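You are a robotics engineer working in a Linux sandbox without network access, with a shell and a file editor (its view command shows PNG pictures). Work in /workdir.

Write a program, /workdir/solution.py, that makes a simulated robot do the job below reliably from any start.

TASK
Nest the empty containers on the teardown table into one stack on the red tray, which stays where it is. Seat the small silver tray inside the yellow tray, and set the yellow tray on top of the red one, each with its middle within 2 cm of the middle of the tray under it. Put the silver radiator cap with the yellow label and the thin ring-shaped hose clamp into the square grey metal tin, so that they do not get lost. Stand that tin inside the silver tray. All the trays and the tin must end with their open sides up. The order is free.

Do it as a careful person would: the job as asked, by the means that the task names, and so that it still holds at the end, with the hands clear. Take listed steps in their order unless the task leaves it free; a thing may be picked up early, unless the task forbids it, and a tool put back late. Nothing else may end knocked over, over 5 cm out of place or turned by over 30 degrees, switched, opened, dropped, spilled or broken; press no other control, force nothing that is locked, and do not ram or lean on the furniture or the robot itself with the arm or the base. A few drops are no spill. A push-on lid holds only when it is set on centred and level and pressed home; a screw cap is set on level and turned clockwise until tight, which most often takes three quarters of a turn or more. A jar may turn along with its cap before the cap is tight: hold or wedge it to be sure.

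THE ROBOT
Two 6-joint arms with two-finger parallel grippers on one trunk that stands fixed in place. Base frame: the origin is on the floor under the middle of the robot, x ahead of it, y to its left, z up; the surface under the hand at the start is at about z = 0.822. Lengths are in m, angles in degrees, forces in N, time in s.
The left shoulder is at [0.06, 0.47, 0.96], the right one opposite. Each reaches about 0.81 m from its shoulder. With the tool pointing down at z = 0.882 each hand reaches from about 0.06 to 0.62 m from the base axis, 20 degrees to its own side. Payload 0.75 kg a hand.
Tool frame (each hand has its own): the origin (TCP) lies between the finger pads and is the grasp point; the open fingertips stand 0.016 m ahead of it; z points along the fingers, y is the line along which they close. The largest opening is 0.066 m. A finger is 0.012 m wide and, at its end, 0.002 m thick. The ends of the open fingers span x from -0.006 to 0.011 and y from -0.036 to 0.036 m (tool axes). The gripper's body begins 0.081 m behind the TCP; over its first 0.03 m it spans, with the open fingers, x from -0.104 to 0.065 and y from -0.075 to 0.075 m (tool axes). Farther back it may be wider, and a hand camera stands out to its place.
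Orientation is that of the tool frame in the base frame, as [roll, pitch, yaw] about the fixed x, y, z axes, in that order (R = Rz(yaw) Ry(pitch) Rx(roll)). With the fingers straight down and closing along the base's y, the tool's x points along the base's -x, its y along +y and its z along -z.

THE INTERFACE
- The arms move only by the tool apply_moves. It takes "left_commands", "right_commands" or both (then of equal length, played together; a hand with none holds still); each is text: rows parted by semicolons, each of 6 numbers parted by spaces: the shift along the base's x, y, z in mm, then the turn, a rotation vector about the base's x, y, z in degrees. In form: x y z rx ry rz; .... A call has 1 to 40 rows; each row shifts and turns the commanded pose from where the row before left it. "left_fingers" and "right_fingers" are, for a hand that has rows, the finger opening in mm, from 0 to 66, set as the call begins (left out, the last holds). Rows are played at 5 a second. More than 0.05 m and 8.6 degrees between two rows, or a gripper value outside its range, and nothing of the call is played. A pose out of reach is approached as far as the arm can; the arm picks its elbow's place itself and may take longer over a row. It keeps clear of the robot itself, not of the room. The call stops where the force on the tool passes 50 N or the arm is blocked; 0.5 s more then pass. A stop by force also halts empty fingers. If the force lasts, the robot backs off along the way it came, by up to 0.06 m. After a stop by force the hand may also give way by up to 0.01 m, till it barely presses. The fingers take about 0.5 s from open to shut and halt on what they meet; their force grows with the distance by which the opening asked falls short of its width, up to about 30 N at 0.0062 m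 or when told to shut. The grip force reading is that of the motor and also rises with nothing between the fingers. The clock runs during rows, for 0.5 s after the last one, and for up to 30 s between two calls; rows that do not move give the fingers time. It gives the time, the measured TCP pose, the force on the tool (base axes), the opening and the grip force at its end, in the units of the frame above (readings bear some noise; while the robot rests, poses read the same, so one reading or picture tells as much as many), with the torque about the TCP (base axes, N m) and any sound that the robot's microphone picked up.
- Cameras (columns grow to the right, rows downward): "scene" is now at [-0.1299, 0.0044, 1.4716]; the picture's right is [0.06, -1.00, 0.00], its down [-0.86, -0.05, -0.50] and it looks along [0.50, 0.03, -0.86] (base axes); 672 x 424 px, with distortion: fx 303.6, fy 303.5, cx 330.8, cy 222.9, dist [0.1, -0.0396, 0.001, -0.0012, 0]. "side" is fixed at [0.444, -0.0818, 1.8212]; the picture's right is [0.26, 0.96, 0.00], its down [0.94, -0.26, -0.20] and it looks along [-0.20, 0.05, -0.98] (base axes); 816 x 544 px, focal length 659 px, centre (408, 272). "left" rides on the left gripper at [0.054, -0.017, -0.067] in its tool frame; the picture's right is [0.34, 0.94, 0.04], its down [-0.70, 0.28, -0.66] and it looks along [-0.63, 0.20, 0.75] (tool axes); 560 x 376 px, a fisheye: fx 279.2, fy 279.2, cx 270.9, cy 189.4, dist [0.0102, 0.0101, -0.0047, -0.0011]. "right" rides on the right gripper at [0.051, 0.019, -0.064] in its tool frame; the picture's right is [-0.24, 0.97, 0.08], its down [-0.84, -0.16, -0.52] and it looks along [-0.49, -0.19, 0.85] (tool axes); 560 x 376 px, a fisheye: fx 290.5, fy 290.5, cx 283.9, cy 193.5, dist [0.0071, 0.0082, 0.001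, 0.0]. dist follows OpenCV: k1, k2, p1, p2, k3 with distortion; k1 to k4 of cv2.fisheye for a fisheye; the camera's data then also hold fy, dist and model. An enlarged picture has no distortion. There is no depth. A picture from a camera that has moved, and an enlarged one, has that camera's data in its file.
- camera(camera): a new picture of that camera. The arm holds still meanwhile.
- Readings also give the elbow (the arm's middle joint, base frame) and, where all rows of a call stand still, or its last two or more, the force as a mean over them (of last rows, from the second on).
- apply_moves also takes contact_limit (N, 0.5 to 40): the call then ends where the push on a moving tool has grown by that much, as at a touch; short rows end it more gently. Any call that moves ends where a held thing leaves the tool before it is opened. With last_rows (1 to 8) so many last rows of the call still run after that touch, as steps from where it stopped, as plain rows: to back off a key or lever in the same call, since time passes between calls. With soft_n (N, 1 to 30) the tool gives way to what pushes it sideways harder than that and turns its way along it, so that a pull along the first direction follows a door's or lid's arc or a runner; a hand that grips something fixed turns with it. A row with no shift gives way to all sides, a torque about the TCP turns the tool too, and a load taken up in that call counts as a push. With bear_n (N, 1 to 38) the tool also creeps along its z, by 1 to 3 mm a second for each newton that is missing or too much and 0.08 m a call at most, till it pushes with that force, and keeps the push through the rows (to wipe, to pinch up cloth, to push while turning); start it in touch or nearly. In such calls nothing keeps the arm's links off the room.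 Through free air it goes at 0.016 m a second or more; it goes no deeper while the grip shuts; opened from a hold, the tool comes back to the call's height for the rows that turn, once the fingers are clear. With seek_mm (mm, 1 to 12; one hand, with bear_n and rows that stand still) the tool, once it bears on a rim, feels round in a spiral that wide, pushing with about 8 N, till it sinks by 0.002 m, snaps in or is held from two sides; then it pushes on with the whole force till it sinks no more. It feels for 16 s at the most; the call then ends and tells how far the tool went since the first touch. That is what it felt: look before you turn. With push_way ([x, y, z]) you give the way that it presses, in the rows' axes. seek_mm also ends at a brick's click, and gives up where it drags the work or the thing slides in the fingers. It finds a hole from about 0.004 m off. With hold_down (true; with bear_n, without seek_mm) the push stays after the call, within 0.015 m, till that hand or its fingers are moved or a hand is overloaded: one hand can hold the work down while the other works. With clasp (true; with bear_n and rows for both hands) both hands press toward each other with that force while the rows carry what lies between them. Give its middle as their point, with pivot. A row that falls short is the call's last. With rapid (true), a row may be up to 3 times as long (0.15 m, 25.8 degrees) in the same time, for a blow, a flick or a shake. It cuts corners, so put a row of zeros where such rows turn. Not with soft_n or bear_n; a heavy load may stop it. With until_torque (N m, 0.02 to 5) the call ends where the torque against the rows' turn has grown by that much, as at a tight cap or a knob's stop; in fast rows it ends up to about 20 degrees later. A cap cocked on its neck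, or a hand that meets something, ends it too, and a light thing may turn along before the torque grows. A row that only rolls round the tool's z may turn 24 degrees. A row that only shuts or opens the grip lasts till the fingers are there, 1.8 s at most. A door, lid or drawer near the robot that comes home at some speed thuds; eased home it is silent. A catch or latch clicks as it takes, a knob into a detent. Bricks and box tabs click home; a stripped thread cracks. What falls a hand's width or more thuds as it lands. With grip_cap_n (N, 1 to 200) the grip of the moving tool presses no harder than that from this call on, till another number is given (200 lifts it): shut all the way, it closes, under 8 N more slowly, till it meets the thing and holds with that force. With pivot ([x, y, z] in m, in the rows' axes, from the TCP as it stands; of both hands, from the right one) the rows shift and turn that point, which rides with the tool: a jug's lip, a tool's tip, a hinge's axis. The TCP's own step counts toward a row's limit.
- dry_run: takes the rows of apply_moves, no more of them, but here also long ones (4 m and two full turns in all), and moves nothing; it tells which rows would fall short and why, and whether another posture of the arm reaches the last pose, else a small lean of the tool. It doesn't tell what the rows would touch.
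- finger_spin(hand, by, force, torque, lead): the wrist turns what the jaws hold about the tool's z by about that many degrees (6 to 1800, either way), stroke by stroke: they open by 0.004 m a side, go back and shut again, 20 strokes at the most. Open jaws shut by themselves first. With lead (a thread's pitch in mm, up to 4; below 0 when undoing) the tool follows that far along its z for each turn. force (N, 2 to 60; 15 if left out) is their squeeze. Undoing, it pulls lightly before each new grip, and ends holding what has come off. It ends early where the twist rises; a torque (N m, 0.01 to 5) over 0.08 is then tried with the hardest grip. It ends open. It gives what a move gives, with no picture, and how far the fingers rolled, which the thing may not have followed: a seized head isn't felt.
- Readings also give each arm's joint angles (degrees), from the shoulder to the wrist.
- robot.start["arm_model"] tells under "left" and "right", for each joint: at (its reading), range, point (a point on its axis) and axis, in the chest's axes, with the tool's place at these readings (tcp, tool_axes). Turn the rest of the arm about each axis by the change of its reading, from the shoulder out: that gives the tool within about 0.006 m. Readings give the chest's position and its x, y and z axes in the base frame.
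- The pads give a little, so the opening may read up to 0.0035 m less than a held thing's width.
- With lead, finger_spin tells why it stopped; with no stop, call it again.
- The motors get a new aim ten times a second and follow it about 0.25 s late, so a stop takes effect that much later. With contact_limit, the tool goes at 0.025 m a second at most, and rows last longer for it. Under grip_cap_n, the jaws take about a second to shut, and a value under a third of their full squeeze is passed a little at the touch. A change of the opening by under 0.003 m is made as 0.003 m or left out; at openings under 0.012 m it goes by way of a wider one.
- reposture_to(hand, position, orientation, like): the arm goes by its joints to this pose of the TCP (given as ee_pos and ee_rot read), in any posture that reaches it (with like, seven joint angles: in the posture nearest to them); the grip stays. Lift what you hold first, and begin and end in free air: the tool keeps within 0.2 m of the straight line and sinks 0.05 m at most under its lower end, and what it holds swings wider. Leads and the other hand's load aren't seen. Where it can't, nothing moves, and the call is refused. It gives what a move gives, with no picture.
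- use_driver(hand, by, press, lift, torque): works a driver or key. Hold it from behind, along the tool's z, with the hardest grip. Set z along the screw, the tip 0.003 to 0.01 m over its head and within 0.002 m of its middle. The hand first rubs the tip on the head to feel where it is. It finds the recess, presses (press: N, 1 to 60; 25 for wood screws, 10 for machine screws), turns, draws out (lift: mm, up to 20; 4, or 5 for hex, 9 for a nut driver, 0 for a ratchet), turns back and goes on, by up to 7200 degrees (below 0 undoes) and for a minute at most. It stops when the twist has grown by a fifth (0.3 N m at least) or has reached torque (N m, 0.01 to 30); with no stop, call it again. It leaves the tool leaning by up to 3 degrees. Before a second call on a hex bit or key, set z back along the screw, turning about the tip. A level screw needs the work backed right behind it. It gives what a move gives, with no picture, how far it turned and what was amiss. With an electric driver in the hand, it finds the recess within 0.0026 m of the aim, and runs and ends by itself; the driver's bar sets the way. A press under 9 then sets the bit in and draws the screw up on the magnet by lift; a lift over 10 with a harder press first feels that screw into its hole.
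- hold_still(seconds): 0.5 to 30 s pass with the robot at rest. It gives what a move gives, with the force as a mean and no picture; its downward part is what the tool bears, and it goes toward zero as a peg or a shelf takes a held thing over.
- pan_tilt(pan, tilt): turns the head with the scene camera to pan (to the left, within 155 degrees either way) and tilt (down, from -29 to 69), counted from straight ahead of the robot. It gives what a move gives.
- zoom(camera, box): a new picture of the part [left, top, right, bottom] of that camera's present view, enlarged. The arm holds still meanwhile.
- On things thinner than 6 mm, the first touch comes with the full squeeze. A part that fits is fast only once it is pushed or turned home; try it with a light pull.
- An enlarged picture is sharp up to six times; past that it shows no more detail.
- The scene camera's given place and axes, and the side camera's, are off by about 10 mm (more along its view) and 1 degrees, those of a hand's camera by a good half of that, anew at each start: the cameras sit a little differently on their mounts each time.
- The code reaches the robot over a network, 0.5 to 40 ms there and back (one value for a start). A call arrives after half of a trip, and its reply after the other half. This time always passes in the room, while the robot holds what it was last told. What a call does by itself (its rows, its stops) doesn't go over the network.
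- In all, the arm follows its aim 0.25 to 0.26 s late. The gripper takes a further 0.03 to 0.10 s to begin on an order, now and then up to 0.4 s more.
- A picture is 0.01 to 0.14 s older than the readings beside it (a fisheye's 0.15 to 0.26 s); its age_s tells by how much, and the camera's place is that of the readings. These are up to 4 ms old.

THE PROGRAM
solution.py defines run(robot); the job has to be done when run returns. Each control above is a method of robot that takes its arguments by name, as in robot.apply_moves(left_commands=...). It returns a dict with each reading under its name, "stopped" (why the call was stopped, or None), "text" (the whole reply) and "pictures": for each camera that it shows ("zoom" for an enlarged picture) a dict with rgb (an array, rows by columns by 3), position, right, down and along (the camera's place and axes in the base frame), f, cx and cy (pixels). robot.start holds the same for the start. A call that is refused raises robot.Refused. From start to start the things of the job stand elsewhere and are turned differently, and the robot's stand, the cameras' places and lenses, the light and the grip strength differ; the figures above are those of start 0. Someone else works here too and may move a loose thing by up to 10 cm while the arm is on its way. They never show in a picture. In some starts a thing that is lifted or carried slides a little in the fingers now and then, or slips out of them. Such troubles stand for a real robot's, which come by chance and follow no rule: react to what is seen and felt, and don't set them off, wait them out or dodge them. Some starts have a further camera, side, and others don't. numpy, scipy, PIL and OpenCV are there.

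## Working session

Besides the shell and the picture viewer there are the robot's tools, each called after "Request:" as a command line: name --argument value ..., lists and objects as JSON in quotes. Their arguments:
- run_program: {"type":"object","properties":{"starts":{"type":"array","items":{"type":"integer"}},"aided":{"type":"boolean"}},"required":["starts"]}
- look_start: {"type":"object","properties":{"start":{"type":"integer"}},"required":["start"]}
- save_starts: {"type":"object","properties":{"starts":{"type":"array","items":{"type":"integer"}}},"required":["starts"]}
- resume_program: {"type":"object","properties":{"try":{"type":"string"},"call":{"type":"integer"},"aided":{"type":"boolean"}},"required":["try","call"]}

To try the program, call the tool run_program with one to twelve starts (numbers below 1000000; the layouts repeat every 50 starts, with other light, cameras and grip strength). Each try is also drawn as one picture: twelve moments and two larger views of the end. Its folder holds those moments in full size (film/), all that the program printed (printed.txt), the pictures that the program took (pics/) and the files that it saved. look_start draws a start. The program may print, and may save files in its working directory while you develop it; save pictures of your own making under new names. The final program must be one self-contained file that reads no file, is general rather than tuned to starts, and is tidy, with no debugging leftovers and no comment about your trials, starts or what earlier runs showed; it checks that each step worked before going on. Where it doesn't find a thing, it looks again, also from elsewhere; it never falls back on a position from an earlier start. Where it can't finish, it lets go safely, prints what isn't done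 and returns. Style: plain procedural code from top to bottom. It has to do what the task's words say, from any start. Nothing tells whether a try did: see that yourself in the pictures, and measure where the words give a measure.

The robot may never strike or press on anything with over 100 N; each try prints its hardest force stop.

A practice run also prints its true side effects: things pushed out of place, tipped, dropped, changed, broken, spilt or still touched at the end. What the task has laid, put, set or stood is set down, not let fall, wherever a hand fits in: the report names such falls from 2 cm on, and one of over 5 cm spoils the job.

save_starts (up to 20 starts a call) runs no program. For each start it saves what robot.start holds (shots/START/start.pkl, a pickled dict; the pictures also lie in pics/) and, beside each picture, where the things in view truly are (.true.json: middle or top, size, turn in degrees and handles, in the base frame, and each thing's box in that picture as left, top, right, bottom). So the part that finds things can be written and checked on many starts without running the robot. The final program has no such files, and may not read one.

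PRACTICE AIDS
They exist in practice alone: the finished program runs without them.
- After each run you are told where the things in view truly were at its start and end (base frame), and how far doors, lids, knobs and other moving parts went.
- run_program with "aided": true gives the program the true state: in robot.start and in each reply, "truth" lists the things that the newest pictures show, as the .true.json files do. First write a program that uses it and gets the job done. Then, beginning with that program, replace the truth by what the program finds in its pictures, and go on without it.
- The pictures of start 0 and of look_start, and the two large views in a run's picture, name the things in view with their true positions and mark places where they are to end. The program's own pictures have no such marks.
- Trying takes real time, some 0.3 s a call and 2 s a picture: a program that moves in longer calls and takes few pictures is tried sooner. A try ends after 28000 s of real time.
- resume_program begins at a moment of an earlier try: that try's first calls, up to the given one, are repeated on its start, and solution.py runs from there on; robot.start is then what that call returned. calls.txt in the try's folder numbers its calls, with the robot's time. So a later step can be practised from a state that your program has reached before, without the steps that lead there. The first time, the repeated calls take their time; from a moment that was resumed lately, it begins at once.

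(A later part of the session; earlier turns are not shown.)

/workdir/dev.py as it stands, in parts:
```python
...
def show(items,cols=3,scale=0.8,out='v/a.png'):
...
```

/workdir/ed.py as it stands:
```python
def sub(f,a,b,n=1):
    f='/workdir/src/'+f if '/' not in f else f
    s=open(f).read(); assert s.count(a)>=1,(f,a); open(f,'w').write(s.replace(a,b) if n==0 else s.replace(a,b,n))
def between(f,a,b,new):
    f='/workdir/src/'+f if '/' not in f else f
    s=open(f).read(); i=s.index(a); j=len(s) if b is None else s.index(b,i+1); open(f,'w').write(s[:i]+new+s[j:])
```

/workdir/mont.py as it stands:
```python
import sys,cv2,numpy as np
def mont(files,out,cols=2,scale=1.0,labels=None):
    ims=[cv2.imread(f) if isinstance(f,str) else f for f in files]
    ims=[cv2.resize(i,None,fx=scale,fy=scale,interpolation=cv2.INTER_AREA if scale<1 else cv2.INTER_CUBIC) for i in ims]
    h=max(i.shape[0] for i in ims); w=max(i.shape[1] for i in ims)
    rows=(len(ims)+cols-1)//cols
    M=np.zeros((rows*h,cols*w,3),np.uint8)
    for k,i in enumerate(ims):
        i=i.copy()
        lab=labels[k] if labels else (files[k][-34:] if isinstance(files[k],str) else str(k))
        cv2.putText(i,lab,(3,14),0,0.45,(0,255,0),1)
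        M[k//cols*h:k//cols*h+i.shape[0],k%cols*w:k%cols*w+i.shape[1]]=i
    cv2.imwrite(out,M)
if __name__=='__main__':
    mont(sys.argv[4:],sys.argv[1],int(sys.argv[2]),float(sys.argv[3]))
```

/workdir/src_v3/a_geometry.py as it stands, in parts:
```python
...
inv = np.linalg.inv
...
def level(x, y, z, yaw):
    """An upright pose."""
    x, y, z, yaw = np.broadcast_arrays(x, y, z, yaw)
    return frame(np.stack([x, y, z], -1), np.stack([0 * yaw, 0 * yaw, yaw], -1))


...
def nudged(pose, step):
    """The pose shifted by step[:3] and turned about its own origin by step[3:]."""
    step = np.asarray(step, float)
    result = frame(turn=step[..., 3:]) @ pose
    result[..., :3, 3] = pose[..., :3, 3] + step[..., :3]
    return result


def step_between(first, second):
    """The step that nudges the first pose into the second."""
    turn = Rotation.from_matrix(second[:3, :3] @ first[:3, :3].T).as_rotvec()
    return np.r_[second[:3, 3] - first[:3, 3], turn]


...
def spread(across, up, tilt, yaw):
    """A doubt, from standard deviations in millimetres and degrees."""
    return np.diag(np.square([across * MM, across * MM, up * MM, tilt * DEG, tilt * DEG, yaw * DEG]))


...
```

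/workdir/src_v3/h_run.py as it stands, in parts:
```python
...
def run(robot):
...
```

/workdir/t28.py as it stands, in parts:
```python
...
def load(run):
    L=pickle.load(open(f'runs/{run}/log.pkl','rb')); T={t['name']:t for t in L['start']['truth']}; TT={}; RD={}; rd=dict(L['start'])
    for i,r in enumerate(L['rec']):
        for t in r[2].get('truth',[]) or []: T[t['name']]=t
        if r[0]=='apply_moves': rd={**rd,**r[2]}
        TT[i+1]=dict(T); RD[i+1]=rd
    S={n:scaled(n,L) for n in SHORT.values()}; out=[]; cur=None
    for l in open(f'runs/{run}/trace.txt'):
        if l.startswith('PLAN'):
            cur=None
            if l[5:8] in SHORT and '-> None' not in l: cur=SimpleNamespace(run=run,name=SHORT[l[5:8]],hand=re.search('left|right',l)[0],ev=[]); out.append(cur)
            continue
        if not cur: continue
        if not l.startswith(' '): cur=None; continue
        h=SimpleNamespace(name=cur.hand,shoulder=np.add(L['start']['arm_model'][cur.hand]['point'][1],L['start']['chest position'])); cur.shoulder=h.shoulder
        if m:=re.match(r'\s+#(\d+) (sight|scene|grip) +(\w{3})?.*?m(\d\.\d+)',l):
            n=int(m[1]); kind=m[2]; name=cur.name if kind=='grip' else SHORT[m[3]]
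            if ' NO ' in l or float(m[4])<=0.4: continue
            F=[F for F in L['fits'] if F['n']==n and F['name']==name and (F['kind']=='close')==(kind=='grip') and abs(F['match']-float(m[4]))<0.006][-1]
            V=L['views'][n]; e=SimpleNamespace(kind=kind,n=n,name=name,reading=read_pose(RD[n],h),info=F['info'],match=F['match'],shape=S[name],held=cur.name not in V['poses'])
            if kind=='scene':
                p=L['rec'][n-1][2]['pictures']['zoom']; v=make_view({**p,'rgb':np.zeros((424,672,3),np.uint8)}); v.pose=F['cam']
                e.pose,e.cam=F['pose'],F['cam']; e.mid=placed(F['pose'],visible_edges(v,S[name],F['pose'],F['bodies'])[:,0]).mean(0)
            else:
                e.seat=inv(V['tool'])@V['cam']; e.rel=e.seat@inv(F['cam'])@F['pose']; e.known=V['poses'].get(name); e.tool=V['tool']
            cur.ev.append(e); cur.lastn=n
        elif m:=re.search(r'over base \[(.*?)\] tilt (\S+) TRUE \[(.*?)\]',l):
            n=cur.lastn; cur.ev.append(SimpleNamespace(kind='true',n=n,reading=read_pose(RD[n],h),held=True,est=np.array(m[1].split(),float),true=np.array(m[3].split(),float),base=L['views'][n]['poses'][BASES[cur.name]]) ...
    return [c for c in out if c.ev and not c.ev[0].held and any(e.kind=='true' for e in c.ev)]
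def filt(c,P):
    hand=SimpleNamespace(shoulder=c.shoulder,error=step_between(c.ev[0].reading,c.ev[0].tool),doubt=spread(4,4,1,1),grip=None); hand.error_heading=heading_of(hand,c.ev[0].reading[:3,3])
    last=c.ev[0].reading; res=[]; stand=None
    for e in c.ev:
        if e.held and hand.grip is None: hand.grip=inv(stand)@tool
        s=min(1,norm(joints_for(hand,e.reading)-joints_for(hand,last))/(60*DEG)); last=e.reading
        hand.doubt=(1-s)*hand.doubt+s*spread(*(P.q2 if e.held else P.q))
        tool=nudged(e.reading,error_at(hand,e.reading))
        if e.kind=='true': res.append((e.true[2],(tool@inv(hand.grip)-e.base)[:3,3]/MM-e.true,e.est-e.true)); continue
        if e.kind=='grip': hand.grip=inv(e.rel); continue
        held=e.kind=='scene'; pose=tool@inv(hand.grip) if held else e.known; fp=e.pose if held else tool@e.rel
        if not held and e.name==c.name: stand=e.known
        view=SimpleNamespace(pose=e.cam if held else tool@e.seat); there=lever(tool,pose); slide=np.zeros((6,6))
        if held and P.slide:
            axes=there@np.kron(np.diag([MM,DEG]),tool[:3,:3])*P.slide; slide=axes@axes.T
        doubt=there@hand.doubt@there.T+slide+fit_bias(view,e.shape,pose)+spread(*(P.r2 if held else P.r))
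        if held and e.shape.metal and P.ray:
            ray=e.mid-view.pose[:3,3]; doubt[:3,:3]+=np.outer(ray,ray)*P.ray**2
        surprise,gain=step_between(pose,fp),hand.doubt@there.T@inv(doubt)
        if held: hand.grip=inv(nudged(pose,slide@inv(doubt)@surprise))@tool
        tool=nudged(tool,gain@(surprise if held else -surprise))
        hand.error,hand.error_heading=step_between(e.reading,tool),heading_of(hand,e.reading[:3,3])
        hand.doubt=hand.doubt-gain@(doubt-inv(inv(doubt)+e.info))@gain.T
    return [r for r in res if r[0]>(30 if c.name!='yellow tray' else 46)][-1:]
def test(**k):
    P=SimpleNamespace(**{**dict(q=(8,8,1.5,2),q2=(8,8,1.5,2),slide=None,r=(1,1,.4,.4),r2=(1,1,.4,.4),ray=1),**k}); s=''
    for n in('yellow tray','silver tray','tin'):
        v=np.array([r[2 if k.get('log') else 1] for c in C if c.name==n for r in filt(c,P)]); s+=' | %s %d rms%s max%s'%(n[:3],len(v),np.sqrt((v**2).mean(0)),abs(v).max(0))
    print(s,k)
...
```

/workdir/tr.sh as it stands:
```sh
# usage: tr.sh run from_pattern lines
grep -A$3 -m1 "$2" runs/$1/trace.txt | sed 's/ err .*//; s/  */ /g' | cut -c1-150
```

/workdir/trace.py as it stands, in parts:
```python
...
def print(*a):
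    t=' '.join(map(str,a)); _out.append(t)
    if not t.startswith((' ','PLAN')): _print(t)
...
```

```bash
cd /workdir && sh tr.sh 019_start25 "PLAN tin" 75 | grep -B6 "over base" | head -24; sh tr.sh 017_start65 "PLAN tin" 75 | grep -B6 "over base" | head -16
```

```text
 #218 grip m0.53 n70 [-0.0 -0.0 -0.1 0.0 0.0 0.0] open 3.4
 #219 scene tin m0.62 n91 ok [-1.3 0.1 -1.4 -0.1 0.2 0.1]
 #220 move right [-5.4 36.0 2.2] miss [ 0.8 -0.7 -0.3 -0.3 0.0 0.2] strain 0.00
 #221 grip m0.59 n70 [ 0.0 0.0 -0.0 0.0 -0.0 0.0] open 3.4
 #222 scene tin m0.70 n75 ok [ 0.4 -0.4 0.5 -0.2 -0.1 -0.1]
 #221 sight silver m0.00 n4 NO [0.0 0.0 0.0 0.0 0.0 0.0]
 load tin over base [ 1.4 -1.6 68.5] tilt 0.6 TRUE [-7.0 0.0 74.0] tilt 2
 #223 move right [ -1.3 1.1 -28.9] miss [-0.1 -0.1 -0.3 -0.0 -0.2 -0.5] strain 0.00
 #224 sight yellow m0.68 n12 ok [-0.3 -0.4 0.5 -0.0 0.1 0.1]
 #224 grip m0.60 n70 [-0.1 -0.2 0.1 -0.2 0.0 0.0] open 3.4
 #225 scene tin m0.67 n72 ok [ 0.8 0.5 1.5 -0.2 -0.4 0.1]
 #224 sight silver m0.00 n5 NO [0.0 0.0 0.0 0.0 0.0 0.0]
 load tin over base [ 1.1 -0.4 41.6] tilt 0.7 TRUE [-8.0 2.0 45.0] tilt 2
 #226 move right [ -0.3 -0.1 -37.8] miss [-0.2 -2.3 2.0 0.2 -0.4 0.4] strain 0.00
 #229 touch from #226 moved [ 0.8 0.4 -4.5 0.2 -0.4 -0.1] above aim -2.1
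 #230 sight yellow m0.69 n10 ok [-0.9 -1.8 -2.8 0.2 0.5 0.1]
 #230 grip m0.63 n59 [ 0.2 -0.2 -0.2 -0.3 -0.1 -0.1] open 3.4
 #231 scene tin m0.65 n60 ok [-2.6 2.0 2.1 0.2 0.3 -0.1]
 #230 sight silver m0.00 n5 NO [0.0 0.0 0.0 0.0 0.0 0.0]
 load tin over base [-2.9 -1.1 1.2] tilt 0.6 TRUE [-7.0 0.0 5.0] tilt 2
 #316 scene tin m0.64 n92 ok [ 0.5 0.2 0.4 -0.1 -0.0 0.1]
 #317 move right [12.8 31.5 0.8] miss [ 0.3 -0.7 -2.0 -0.1 0.3 0.1] strain 0.00
 #318 sight yellow m0.82 n9 ok [ 0.5 0.8 -0.6 0.1 -0.1 -0.2]
 #318 grip m0.54 n33 [ 0.0 0.0 -0.1 -0.0 -0.0 -0.0] open 3.0
 #319 scene tin m0.64 n92 ok [ 1.5 -1.0 -1.3 -0.0 -0.0 0.0]
 #318 sight silver m0.00 n0 NO [0.0 0.0 0.0 0.0 0.0 0.0]
 load tin over base [ 2.2 -1.0 65.0] tilt 0.2 TRUE [-3.0 1.0 70.0] tilt 2
 #320 move right [ -2.4 0.9 -25.0] miss [ 0.9 1.2 -0.5 0.5 -0.3 0.2] strain 0.00
 #321 sight yellow m0.78 n9 ok [-0.1 -0.1 0.1 -0.0 -0.0 -0.0]
 #321 grip m0.48 n32 [-0.2 -0.0 0.1 0.1 0.1 -0.0] open 3.0
 #322 scene tin m0.61 n93 ok [ 0.2 0.1 -0.3 -0.1 0.2 0.0]
 #321 sight silver m0.00 n1 NO [0.0 0.0 0.0 0.0 0.0 0.0]
 load tin over base [ 0.8 1.6 39.7] tilt 0.4 TRUE [-4.0 3.0 45.0] tilt 1
 #323 move right [ -0.9 -1.0 -35.4] miss [-1.6 -2.4 2.1 -0.5 -0.5 0.0] strain 0.00
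 #327 touch from #323 moved [ 1.5 1.1 -7.4 0.2 -0.3 -0.0] above aim -5.3
 #328 sight yellow m0.80 n8 ok [-0.4 -0.6 0.5 0.0 0.0 0.0]
```

```bash
cd /workdir && OMP_NUM_THREADS=1 python3 -c "
from dev import *
show([('019_start57',[225,226]),('019_start25',[224,225]),('017_start65',[321,322])],2,1.0)"
```

```text
(no output)
```

View /workdir/v/a.png

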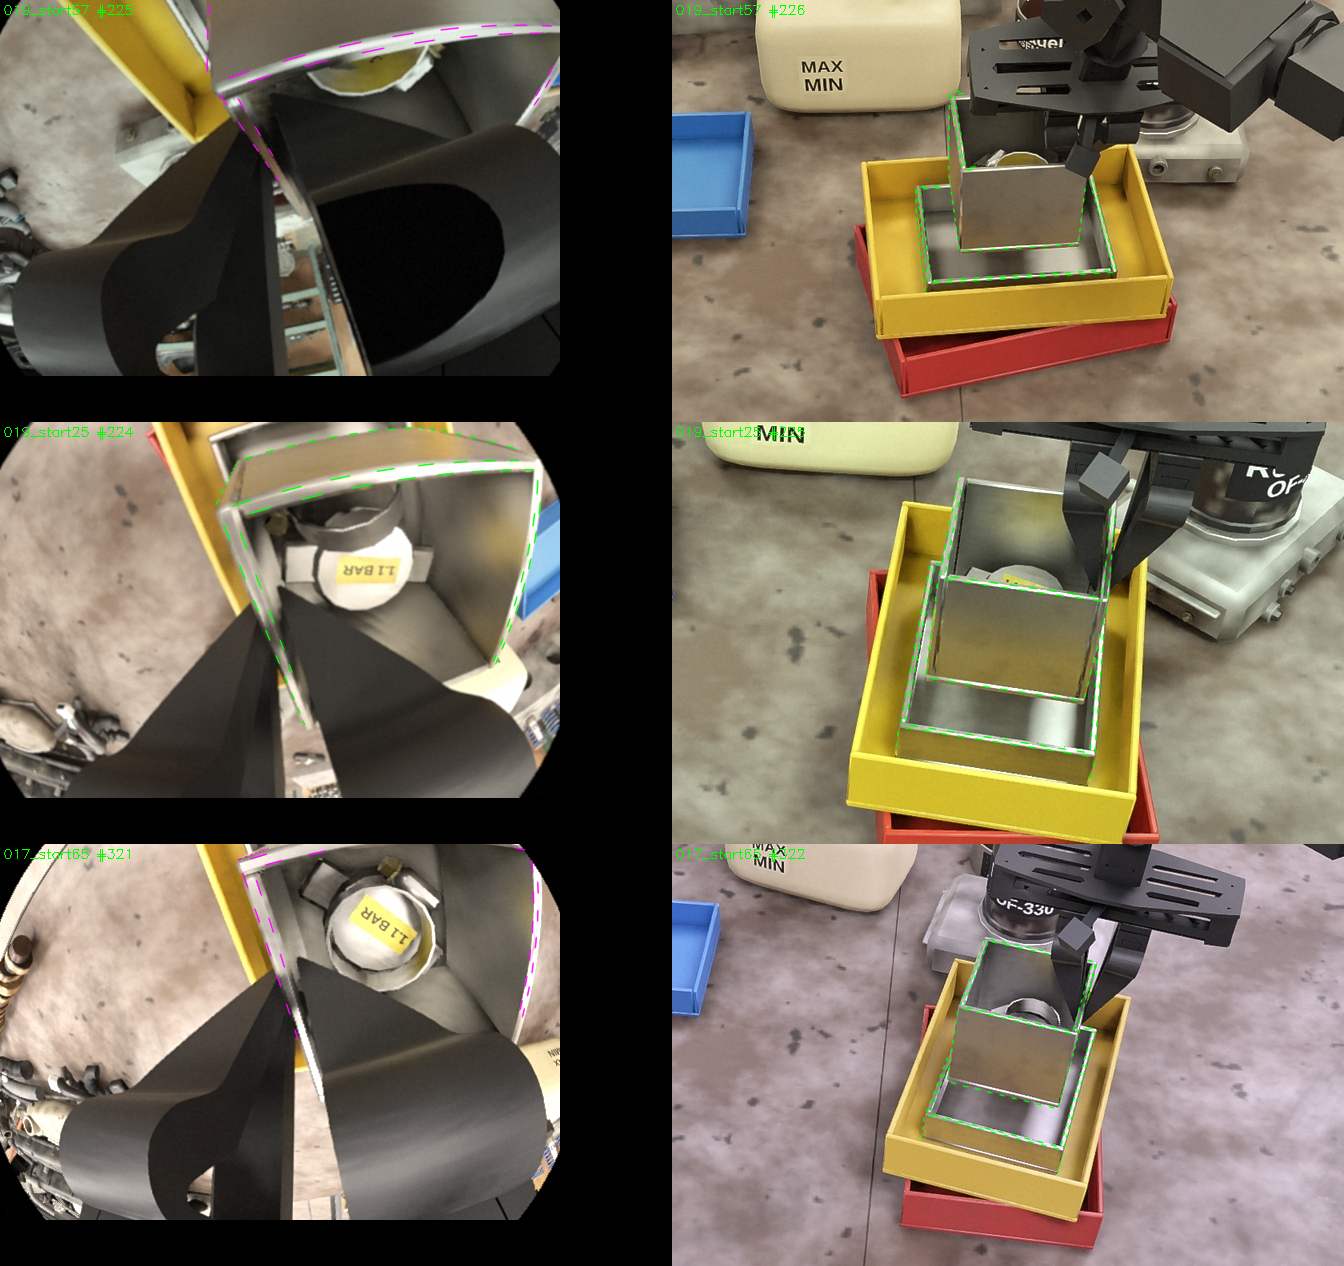

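```bash
cd /workdir && python3 - <<'E'
from ed import *
sub('/workdir/t28.py',"if e.held and hand.grip is None: hand.grip=inv(stand)@tool","""if e.held and hand.grip is None:
            hand.grip=inv(stand)@tool
            if getattr(P,'give',None): hand.error=hand.error+np.kron(np.eye(2),level(0,0,0,hand.error_heading)[:3,:3])@(np.array(P.give)/U)
            if getattr(P,'add',None): hand.doubt=hand.doubt+spread(*P.add)
            c.e0=hand.error.copy(); c.h0=hand.error_heading; c.e1=None; c.n0=e.n""")
sub('/workdir/t28.py',"    return [r for r in res","        if e.held and e.n<=c.n0+1: c.e1=hand.error.copy()\n    return [r for r in res")
E
cat > t29.py <<'E'
from t28 import *
test(add=(4,4,1,1))
for n in ('yellow tray','silver tray','tin'):
    v=np.array([np.kron(np.eye(2),level(0,0,0,-c.h0)[:3,:3])@(c.e1-c.e0)*U for c in C if c.name==n and c.e1 is not None and any(e.kind=='sight' and e.n==c.n0 for e in c.ev)])
    print(n,len(v),v.mean(0),v.std(0))
test(give=(-3,0,0,0,0,0)); test(give=(-5,0,0,0,0,0)); test(give=(-3,0,0,0,0.7,0)); test(give=(-3,0,-2,0,0.7,0))
E
time OMP_NUM_THREADS=1 python3 t29.py
```

```text
 | yel 39 rms[1.8 0.7 1.7] max[5.3 1.9 4.8] | sil 39 rms[1.4 1.1 1.4] max[4.2 2.7 5.6] | tin 38 rms[3.8 0.9 2.3] max[14.4  2.4  7.9] {'add': (4, 4, 1, 1)}
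yellow tray 13 [ 0.1 -0.0 -0.5 -0.2  0.1 -0.0] [0.5 0.9 1.1 0.3 0.3 0.1]
silver tray 22 [ 0.6 -0.1  0.1 -0.2 -0.2 -0.1] [1.2 0.8 1.5 0.4 0.2 0.5]
tin 19 [-0.2  0.4  1.6 -0.2 -0.0 -0.0] [1.1 1.2 1.2 0.3 0.2 0.5]
 | yel 39 rms[1.8 0.7 1.7] max[5.3 1.9 4.8] | sil 39 rms[1.4 1.1 1.4] max[3.5 2.7 5.6] | tin 38 rms[3.8 0.9 2.3] max[14.3  2.4  7.9] {'give': (-3, 0, 0, 0, 0, 0)}
 | yel 39 rms[1.8 0.7 1.7] max[5.3 1.9 4.8] | sil 39 rms[1.4 1.1 1.5] max[3.5 2.7 5.6] | tin 38 rms[3.8 0.9 2.3] max[14.3  2.4  7.9] {'give': (-5, 0, 0, 0, 0, 0)}
 | yel 39 rms[1.8 0.7 1.7] max[5.3 1.9 4.8] | sil 39 rms[1.4 1.1 1.4] max[3.6 2.7 5.6] | tin 38 rms[3.8 0.9 2.3] max[14.3  2.4  7.9] {'give': (-3, 0, 0, 0, 0.7, 0)}
 | yel 39 rms[1.8 0.7 1.7] max[5.3 1.9 4.8] | sil 39 rms[1.5 1.1 1.4] max[4.5 2.7 5.6] | tin 38 rms[3.8 0.9 2.3] max[14.3  2.4  7.9] {'give': (-3, 0, -2, 0, 0.7, 0)}
real	0m6.735s
user	0m6.661s
sys	0m0.052s
```

```bash
cd /workdir && python3 - <<'E'
from ed import *
sub('/workdir/t28.py',"            if kind=='scene':\n","            if kind!='grip': e.pull=inv(F['doubt'])@step_between(F['expected'],F['pose'])\n            if kind=='scene':\n")
sub('/workdir/t28.py',"        if held and e.shape.metal and P.ray:","        fp=nudged(pose,np.linalg.solve(e.info+inv(doubt),e.info@step_between(pose,fp)+e.pull))\n        if held and e.shape.metal and P.ray:")
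E
rm t28.pkl
cat > t29.py <<'E'
from t28 import *
test(log=1); test(); test(ray=0); test(ray=0.02)
test(slide=(1.5,1,1.5,1,1,1)); test(r2=(2,2,1,1)); test(r2=(4,4,2,2)); test(r=(2,2,.8,.8))
test(q2=(5,5,1.5,2)); test(q2=(3,3,1.5,2)); test(q2=(8,4,1.5,2)); test(q2=(4,8,1.5,2)); test(q2=(8,8,.7,1)); test(q2=(3,5,.7,1))
test(give=(-3,0,0,0,0,0)); test(give=(-3,0,2,0,0,0))
P=SimpleNamespace(q=(8,8,1.5,2),q2=(8,8,1.5,2),slide=None,r=(1,1,.4,.4),r2=(1,1,.4,.4),ray=1)
A=[]
for c in C:
    if c.name!='tin': continue
    def f(keep,P=P):
        r=filt(SimpleNamespace(**{**vars(c),'ev':[e for e in c.ev if keep(e)]}),P); return r[0][1]
    a=[f(lambda e:1),f(lambda e:e.kind!='scene'),f(lambda e:e.kind!='grip'),f(lambda e:e.kind!='sight' or not e.held),f(lambda e:e.kind in('true','grip') or not e.held)]; A.append(a)
    if abs(a[0]).max()>4: print(c.run.ljust(13),*a)
print('all noscene nogrip nosight dead'); print(*np.mean(A,0)); print(*np.std(A,0))
E
time OMP_NUM_THREADS=1 python3 t29.py
```

```text
 | yel 39 rms[1.8 0.7 1.7] max[5.3 1.9 4.9] | sil 39 rms[2.9 1.3 2.6] max[13.3  4.8 11.5] | tin 38 rms[3.8 0.9 2.3] max[14.3  2.4  7.9] {'log': 1}
 | yel 39 rms[1.8 0.6 1.6] max[5.3 1.9 4.7] | sil 39 rms[1.3 1.0 1.4] max[4.2 2.7 5.8] | tin 38 rms[3.8 0.9 2.3] max[14.3  2.3  7.9] {}
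 | yel 39 rms[1.8 0.6 1.6] max[5.3 1.9 4.7] | sil 39 rms[3.1 1.7 3.3] max[13.1  5.2 11.3] | tin 38 rms[3.7 0.9 2.4] max[13.9  2.2  8.2] {'ray': 0}
 | yel 39 rms[1.8 0.6 1.6] max[5.3 1.9 4.7] | sil 39 rms[2.4 1.5 2.6] max[10.3  4.4  8.6] | tin 38 rms[3.7 0.9 2.4] max[13.9  2.2  8.1] {'ray': 0.02}
 | yel 39 rms[1.8 0.6 1.7] max[5.4 1.9 4.7] | sil 39 rms[1.4 1.0 1.4] max[4.7 2.9 5.6] | tin 38 rms[3.8 0.9 2.2] max[12.7  2.3  6.5] {'slide': (1.5, 1, 1.5, 1, 1, 1)}
 | yel 39 rms[1.8 0.6 1.7] max[5.6 1.9 4.6] | sil 39 rms[1.3 1.0 1.4] max[3.8 2.6 5.5] | tin 38 rms[3.5 1.0 2.1] max[12.7  2.4  7.0] {'r2': (2, 2, 1, 1)}
 | yel 39 rms[1.8 0.8 1.9] max[6.0 2.8 6.3] | sil 39 rms[1.2 1.0 1.4] max[3.0 2.4 4.6] | tin 38 rms[3.1 1.1 1.9] max[9.5 3.1 5.4] {'r2': (4, 4, 2, 2)}
 | yel 39 rms[1.8 0.7 1.6] max[5.4 1.9 4.7] | sil 39 rms[1.4 1.0 1.4] max[4.3 2.7 6.0] | tin 38 rms[3.7 0.9 2.2] max[13.6  2.2  7.1] {'r': (2, 2, 0.8, 0.8)}
 | yel 39 rms[1.8 0.6 1.6] max[5.9 2.0 5.0] | sil 39 rms[1.3 1.0 1.3] max[4.1 2.6 5.6] | tin 38 rms[3.5 0.9 2.0] max[11.8  2.4  6.1] {'q2': (5, 5, 1.5, 2)}
 | yel 39 rms[1.8 0.6 1.6] max[6.4 2.0 5.2] | sil 39 rms[1.4 0.9 1.3] max[4.0 2.4 5.1] | tin 38 rms[3.4 0.9 1.9] max[9.3 2.5 4.7] {'q2': (3, 3, 1.5, 2)}
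 | yel 39 rms[1.7 0.6 1.5] max[4.2 1.5 4.2] | sil 39 rms[1.2 1.0 1.4] max[4.3 2.7 5.6] | tin 38 rms[3.6 0.9 2.1] max[13.2  2.1  6.9] {'q2': (8, 4, 1.5, 2)}
 | yel 39 rms[2.0 0.7 1.7] max[7.3 2.4 6.3] | sil 39 rms[1.5 1.0 1.5] max[5.6 2.5 5.6] | tin 38 rms[3.5 0.9 1.9] max[11.1  2.6  5.7] {'q2': (4, 8, 1.5, 2)}
 | yel 39 rms[1.9 0.7 1.7] max[6.8 2.4 5.9] | sil 39 rms[1.2 1.0 1.2] max[2.9 2.4 4.4] | tin 38 rms[3.6 0.9 2.1] max[13.2  2.1  6.9] {'q2': (8, 8, 0.7, 1)}
 | yel 39 rms[2.0 0.7 1.7] max[7.7 2.5 6.5] | sil 39 rms[1.4 1.0 1.3] max[4.8 2.2 4.1] | tin 38 rms[3.2 0.9 1.7] max[9.2 2.4 4.3] {'q2': (3, 5, 0.7, 1)}
 | yel 39 rms[1.8 0.7 1.6] max[5.9 2.1 5.2] | sil 39 rms[1.3 1.0 1.4] max[3.5 2.7 5.8] | tin 38 rms[3.6 0.9 2.2] max[14.0  2.1  7.6] {'give': (-3, 0, 0, 0, 0, 0)}
 | yel 39 rms[1.9 0.7 1.7] max[6.3 2.2 5.5] | sil 39 rms[1.4 1.0 1.6] max[3.7 2.7 5.8] | tin 38 rms[3.6 0.9 2.2] max[13.8  2.0  7.4] {'give': (-3, 0, 2, 0, 0, 0)}
015_start25   [ 9.4 -1.4 -3.8] [ 8.4 -1.7 -3.8] [ 8.3 -1.4 -2.8] [10.7 -1.7 -5.0] [ 7.5 -3.9 -3.6]
017_start65   [ 4.6 -1.3 -5.2] [ 1.4 -0.2 -4.6] [-3.4  0.4  2.1] [ 2.2 -0.8 -3.1] [ 1.7 -1.0 -4.6]
018_start57   [ 6.4  0.1 -2.8] [ 4.3 -1.3 -3.8] [ 9.3  0.2 -5.3] [ 7.3  0.0 -3.2] [ 4.0 -1.3 -4.3]
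019_start25   [ 8.8 -2.3 -3.2] [ 8.8 -2.5 -2.9] [10.5 -2.4 -4.8] [10.2 -2.4 -4.4] [ 8.2 -4.8 -2.8]
019_start57   [14.3 -0.6 -7.9] [ 5.0  0.5 -3.2] [ 5.2 -0.5 -0.2] [ 8.4 -0.7 -2.4] [ 5.5  0.8 -3.1]
019_start63   [-4.4  0.9  4.4] [-3.1  0.7  2.1] [-0.8  2.6  1.6] [ 7.2  0.2 -4.6] [10.8 -4.7 -0.3]
all noscene nogrip nosight dead
[1.9 0.1 0.2] [ 1.4  0.2 -0.7] [2.1 0.3 0.5] [ 4.7 -0.2 -0.9] [ 3.4 -0.8 -0.9]
[3.2 0.9 2.3] [2.4 1.2 1.5] [3.0 0.9 2.4] [2.9 1.0 2.5] [3.6 2.9 2.2]
real	0m31.889s
user	0m31.633s
sys	0m0.220s
```

```bash
cd /workdir && cat > t29.py <<'E'
from t28 import *
for r2 in ((3,3,1,1),(3,3,2,2),(4,4,1,1),(4,4,2,2),(6,6,2,2),(8,8,3,3)): test(r2=r2)
test(r2=(4,4,2,2),q=(8,5,1.5,2),q2=(8,5,1.5,2)); test(r2=(4,4,2,2),q2=(6,4,1,1.5)); test(r2=(4,4,1.6,1.6))
test(r2=(3,3,1.2,1.2),r=(3,3,1.2,1.2)); test(r2=(2,2,.8,.8),r=(2,2,.8,.8))
E
time OMP_NUM_THREADS=1 python3 t29.py
```

```text
 | yel 39 rms[1.8 0.7 1.8] max[5.8 2.2 4.5] | sil 39 rms[1.2 1.0 1.4] max[3.7 2.5 5.3] | tin 38 rms[3.3 1.1 2.0] max[11.2  2.6  6.4] {'r2': (3, 3, 1, 1)}
 | yel 39 rms[1.8 0.7 1.8] max[5.7 1.8 5.1] | sil 39 rms[1.2 1.0 1.4] max[3.2 2.5 4.9] | tin 38 rms[3.3 1.0 1.9] max[10.7  2.5  5.7] {'r2': (3, 3, 2, 2)}
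 | yel 39 rms[1.8 0.9 1.9] max[6.0 3.4 5.5] | sil 39 rms[1.2 1.0 1.5] max[3.5 2.4 5.1] | tin 38 rms[3.2 1.2 2.0] max[9.9 3.2 6.0] {'r2': (4, 4, 1, 1)}
 | yel 39 rms[1.8 0.8 1.9] max[6.0 2.8 6.3] | sil 39 rms[1.2 1.0 1.4] max[3.0 2.4 4.6] | tin 38 rms[3.1 1.1 1.9] max[9.5 3.1 5.4] {'r2': (4, 4, 2, 2)}
 | yel 39 rms[1.8 1.0 2.2] max[6.5 4.2 8.0] | sil 39 rms[1.2 1.0 1.5] max[2.7 2.4 4.0] | tin 38 rms[3.0 1.2 1.9] max[8.9 3.8 5.0] {'r2': (6, 6, 2, 2)}
 | yel 39 rms[1.8 1.1 2.4] max[6.8 4.6 9.6] | sil 39 rms[1.2 1.0 1.7] max[2.7 2.4 3.6] | tin 38 rms[2.9 1.2 1.8] max[8.8 4.0 4.5] {'r2': (8, 8, 3, 3)}
 | yel 39 rms[1.7 0.8 1.8] max[5.2 2.6 5.8] | sil 39 rms[1.2 0.9 1.5] max[3.1 2.4 4.1] | tin 38 rms[3.0 1.1 1.8] max[8.9 3.3 5.0] {'r2': (4, 4, 2, 2), 'q': (8, 5, 1.5, 2), 'q2': (8, 5, 1.5, 2)}
 | yel 39 rms[1.8 0.8 1.7] max[6.3 2.6 4.8] | sil 39 rms[1.2 0.9 1.5] max[2.6 2.3 3.5] | tin 38 rms[2.9 1.1 1.7] max[8.4 3.5 4.2] {'r2': (4, 4, 2, 2), 'q2': (6, 4, 1, 1.5)}
 | yel 39 rms[1.8 0.8 1.9] max[6.0 3.0 6.1] | sil 39 rms[1.2 1.0 1.4] max[3.2 2.4 4.8] | tin 38 rms[3.2 1.1 2.0] max[9.6 3.2 5.6] {'r2': (4, 4, 1.6, 1.6)}
 | yel 39 rms[1.8 0.7 1.7] max[5.7 1.8 4.5] | sil 39 rms[1.4 1.0 1.5] max[3.8 2.5 5.6] | tin 38 rms[3.2 0.9 1.9] max[10.7  2.1  5.4] {'r2': (3, 3, 1.2, 1.2), 'r': (3, 3, 1.2, 1.2)}
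 | yel 39 rms[1.8 0.7 1.7] max[5.7 1.9 4.7] | sil 39 rms[1.3 1.0 1.4] max[4.0 2.6 5.8] | tin 38 rms[3.5 0.9 2.1] max[12.4  2.3  6.6] {'r2': (2, 2, 0.8, 0.8), 'r': (2, 2, 0.8, 0.8)}
real	0m16.962s
user	0m16.910s
sys	0m0.048s
```

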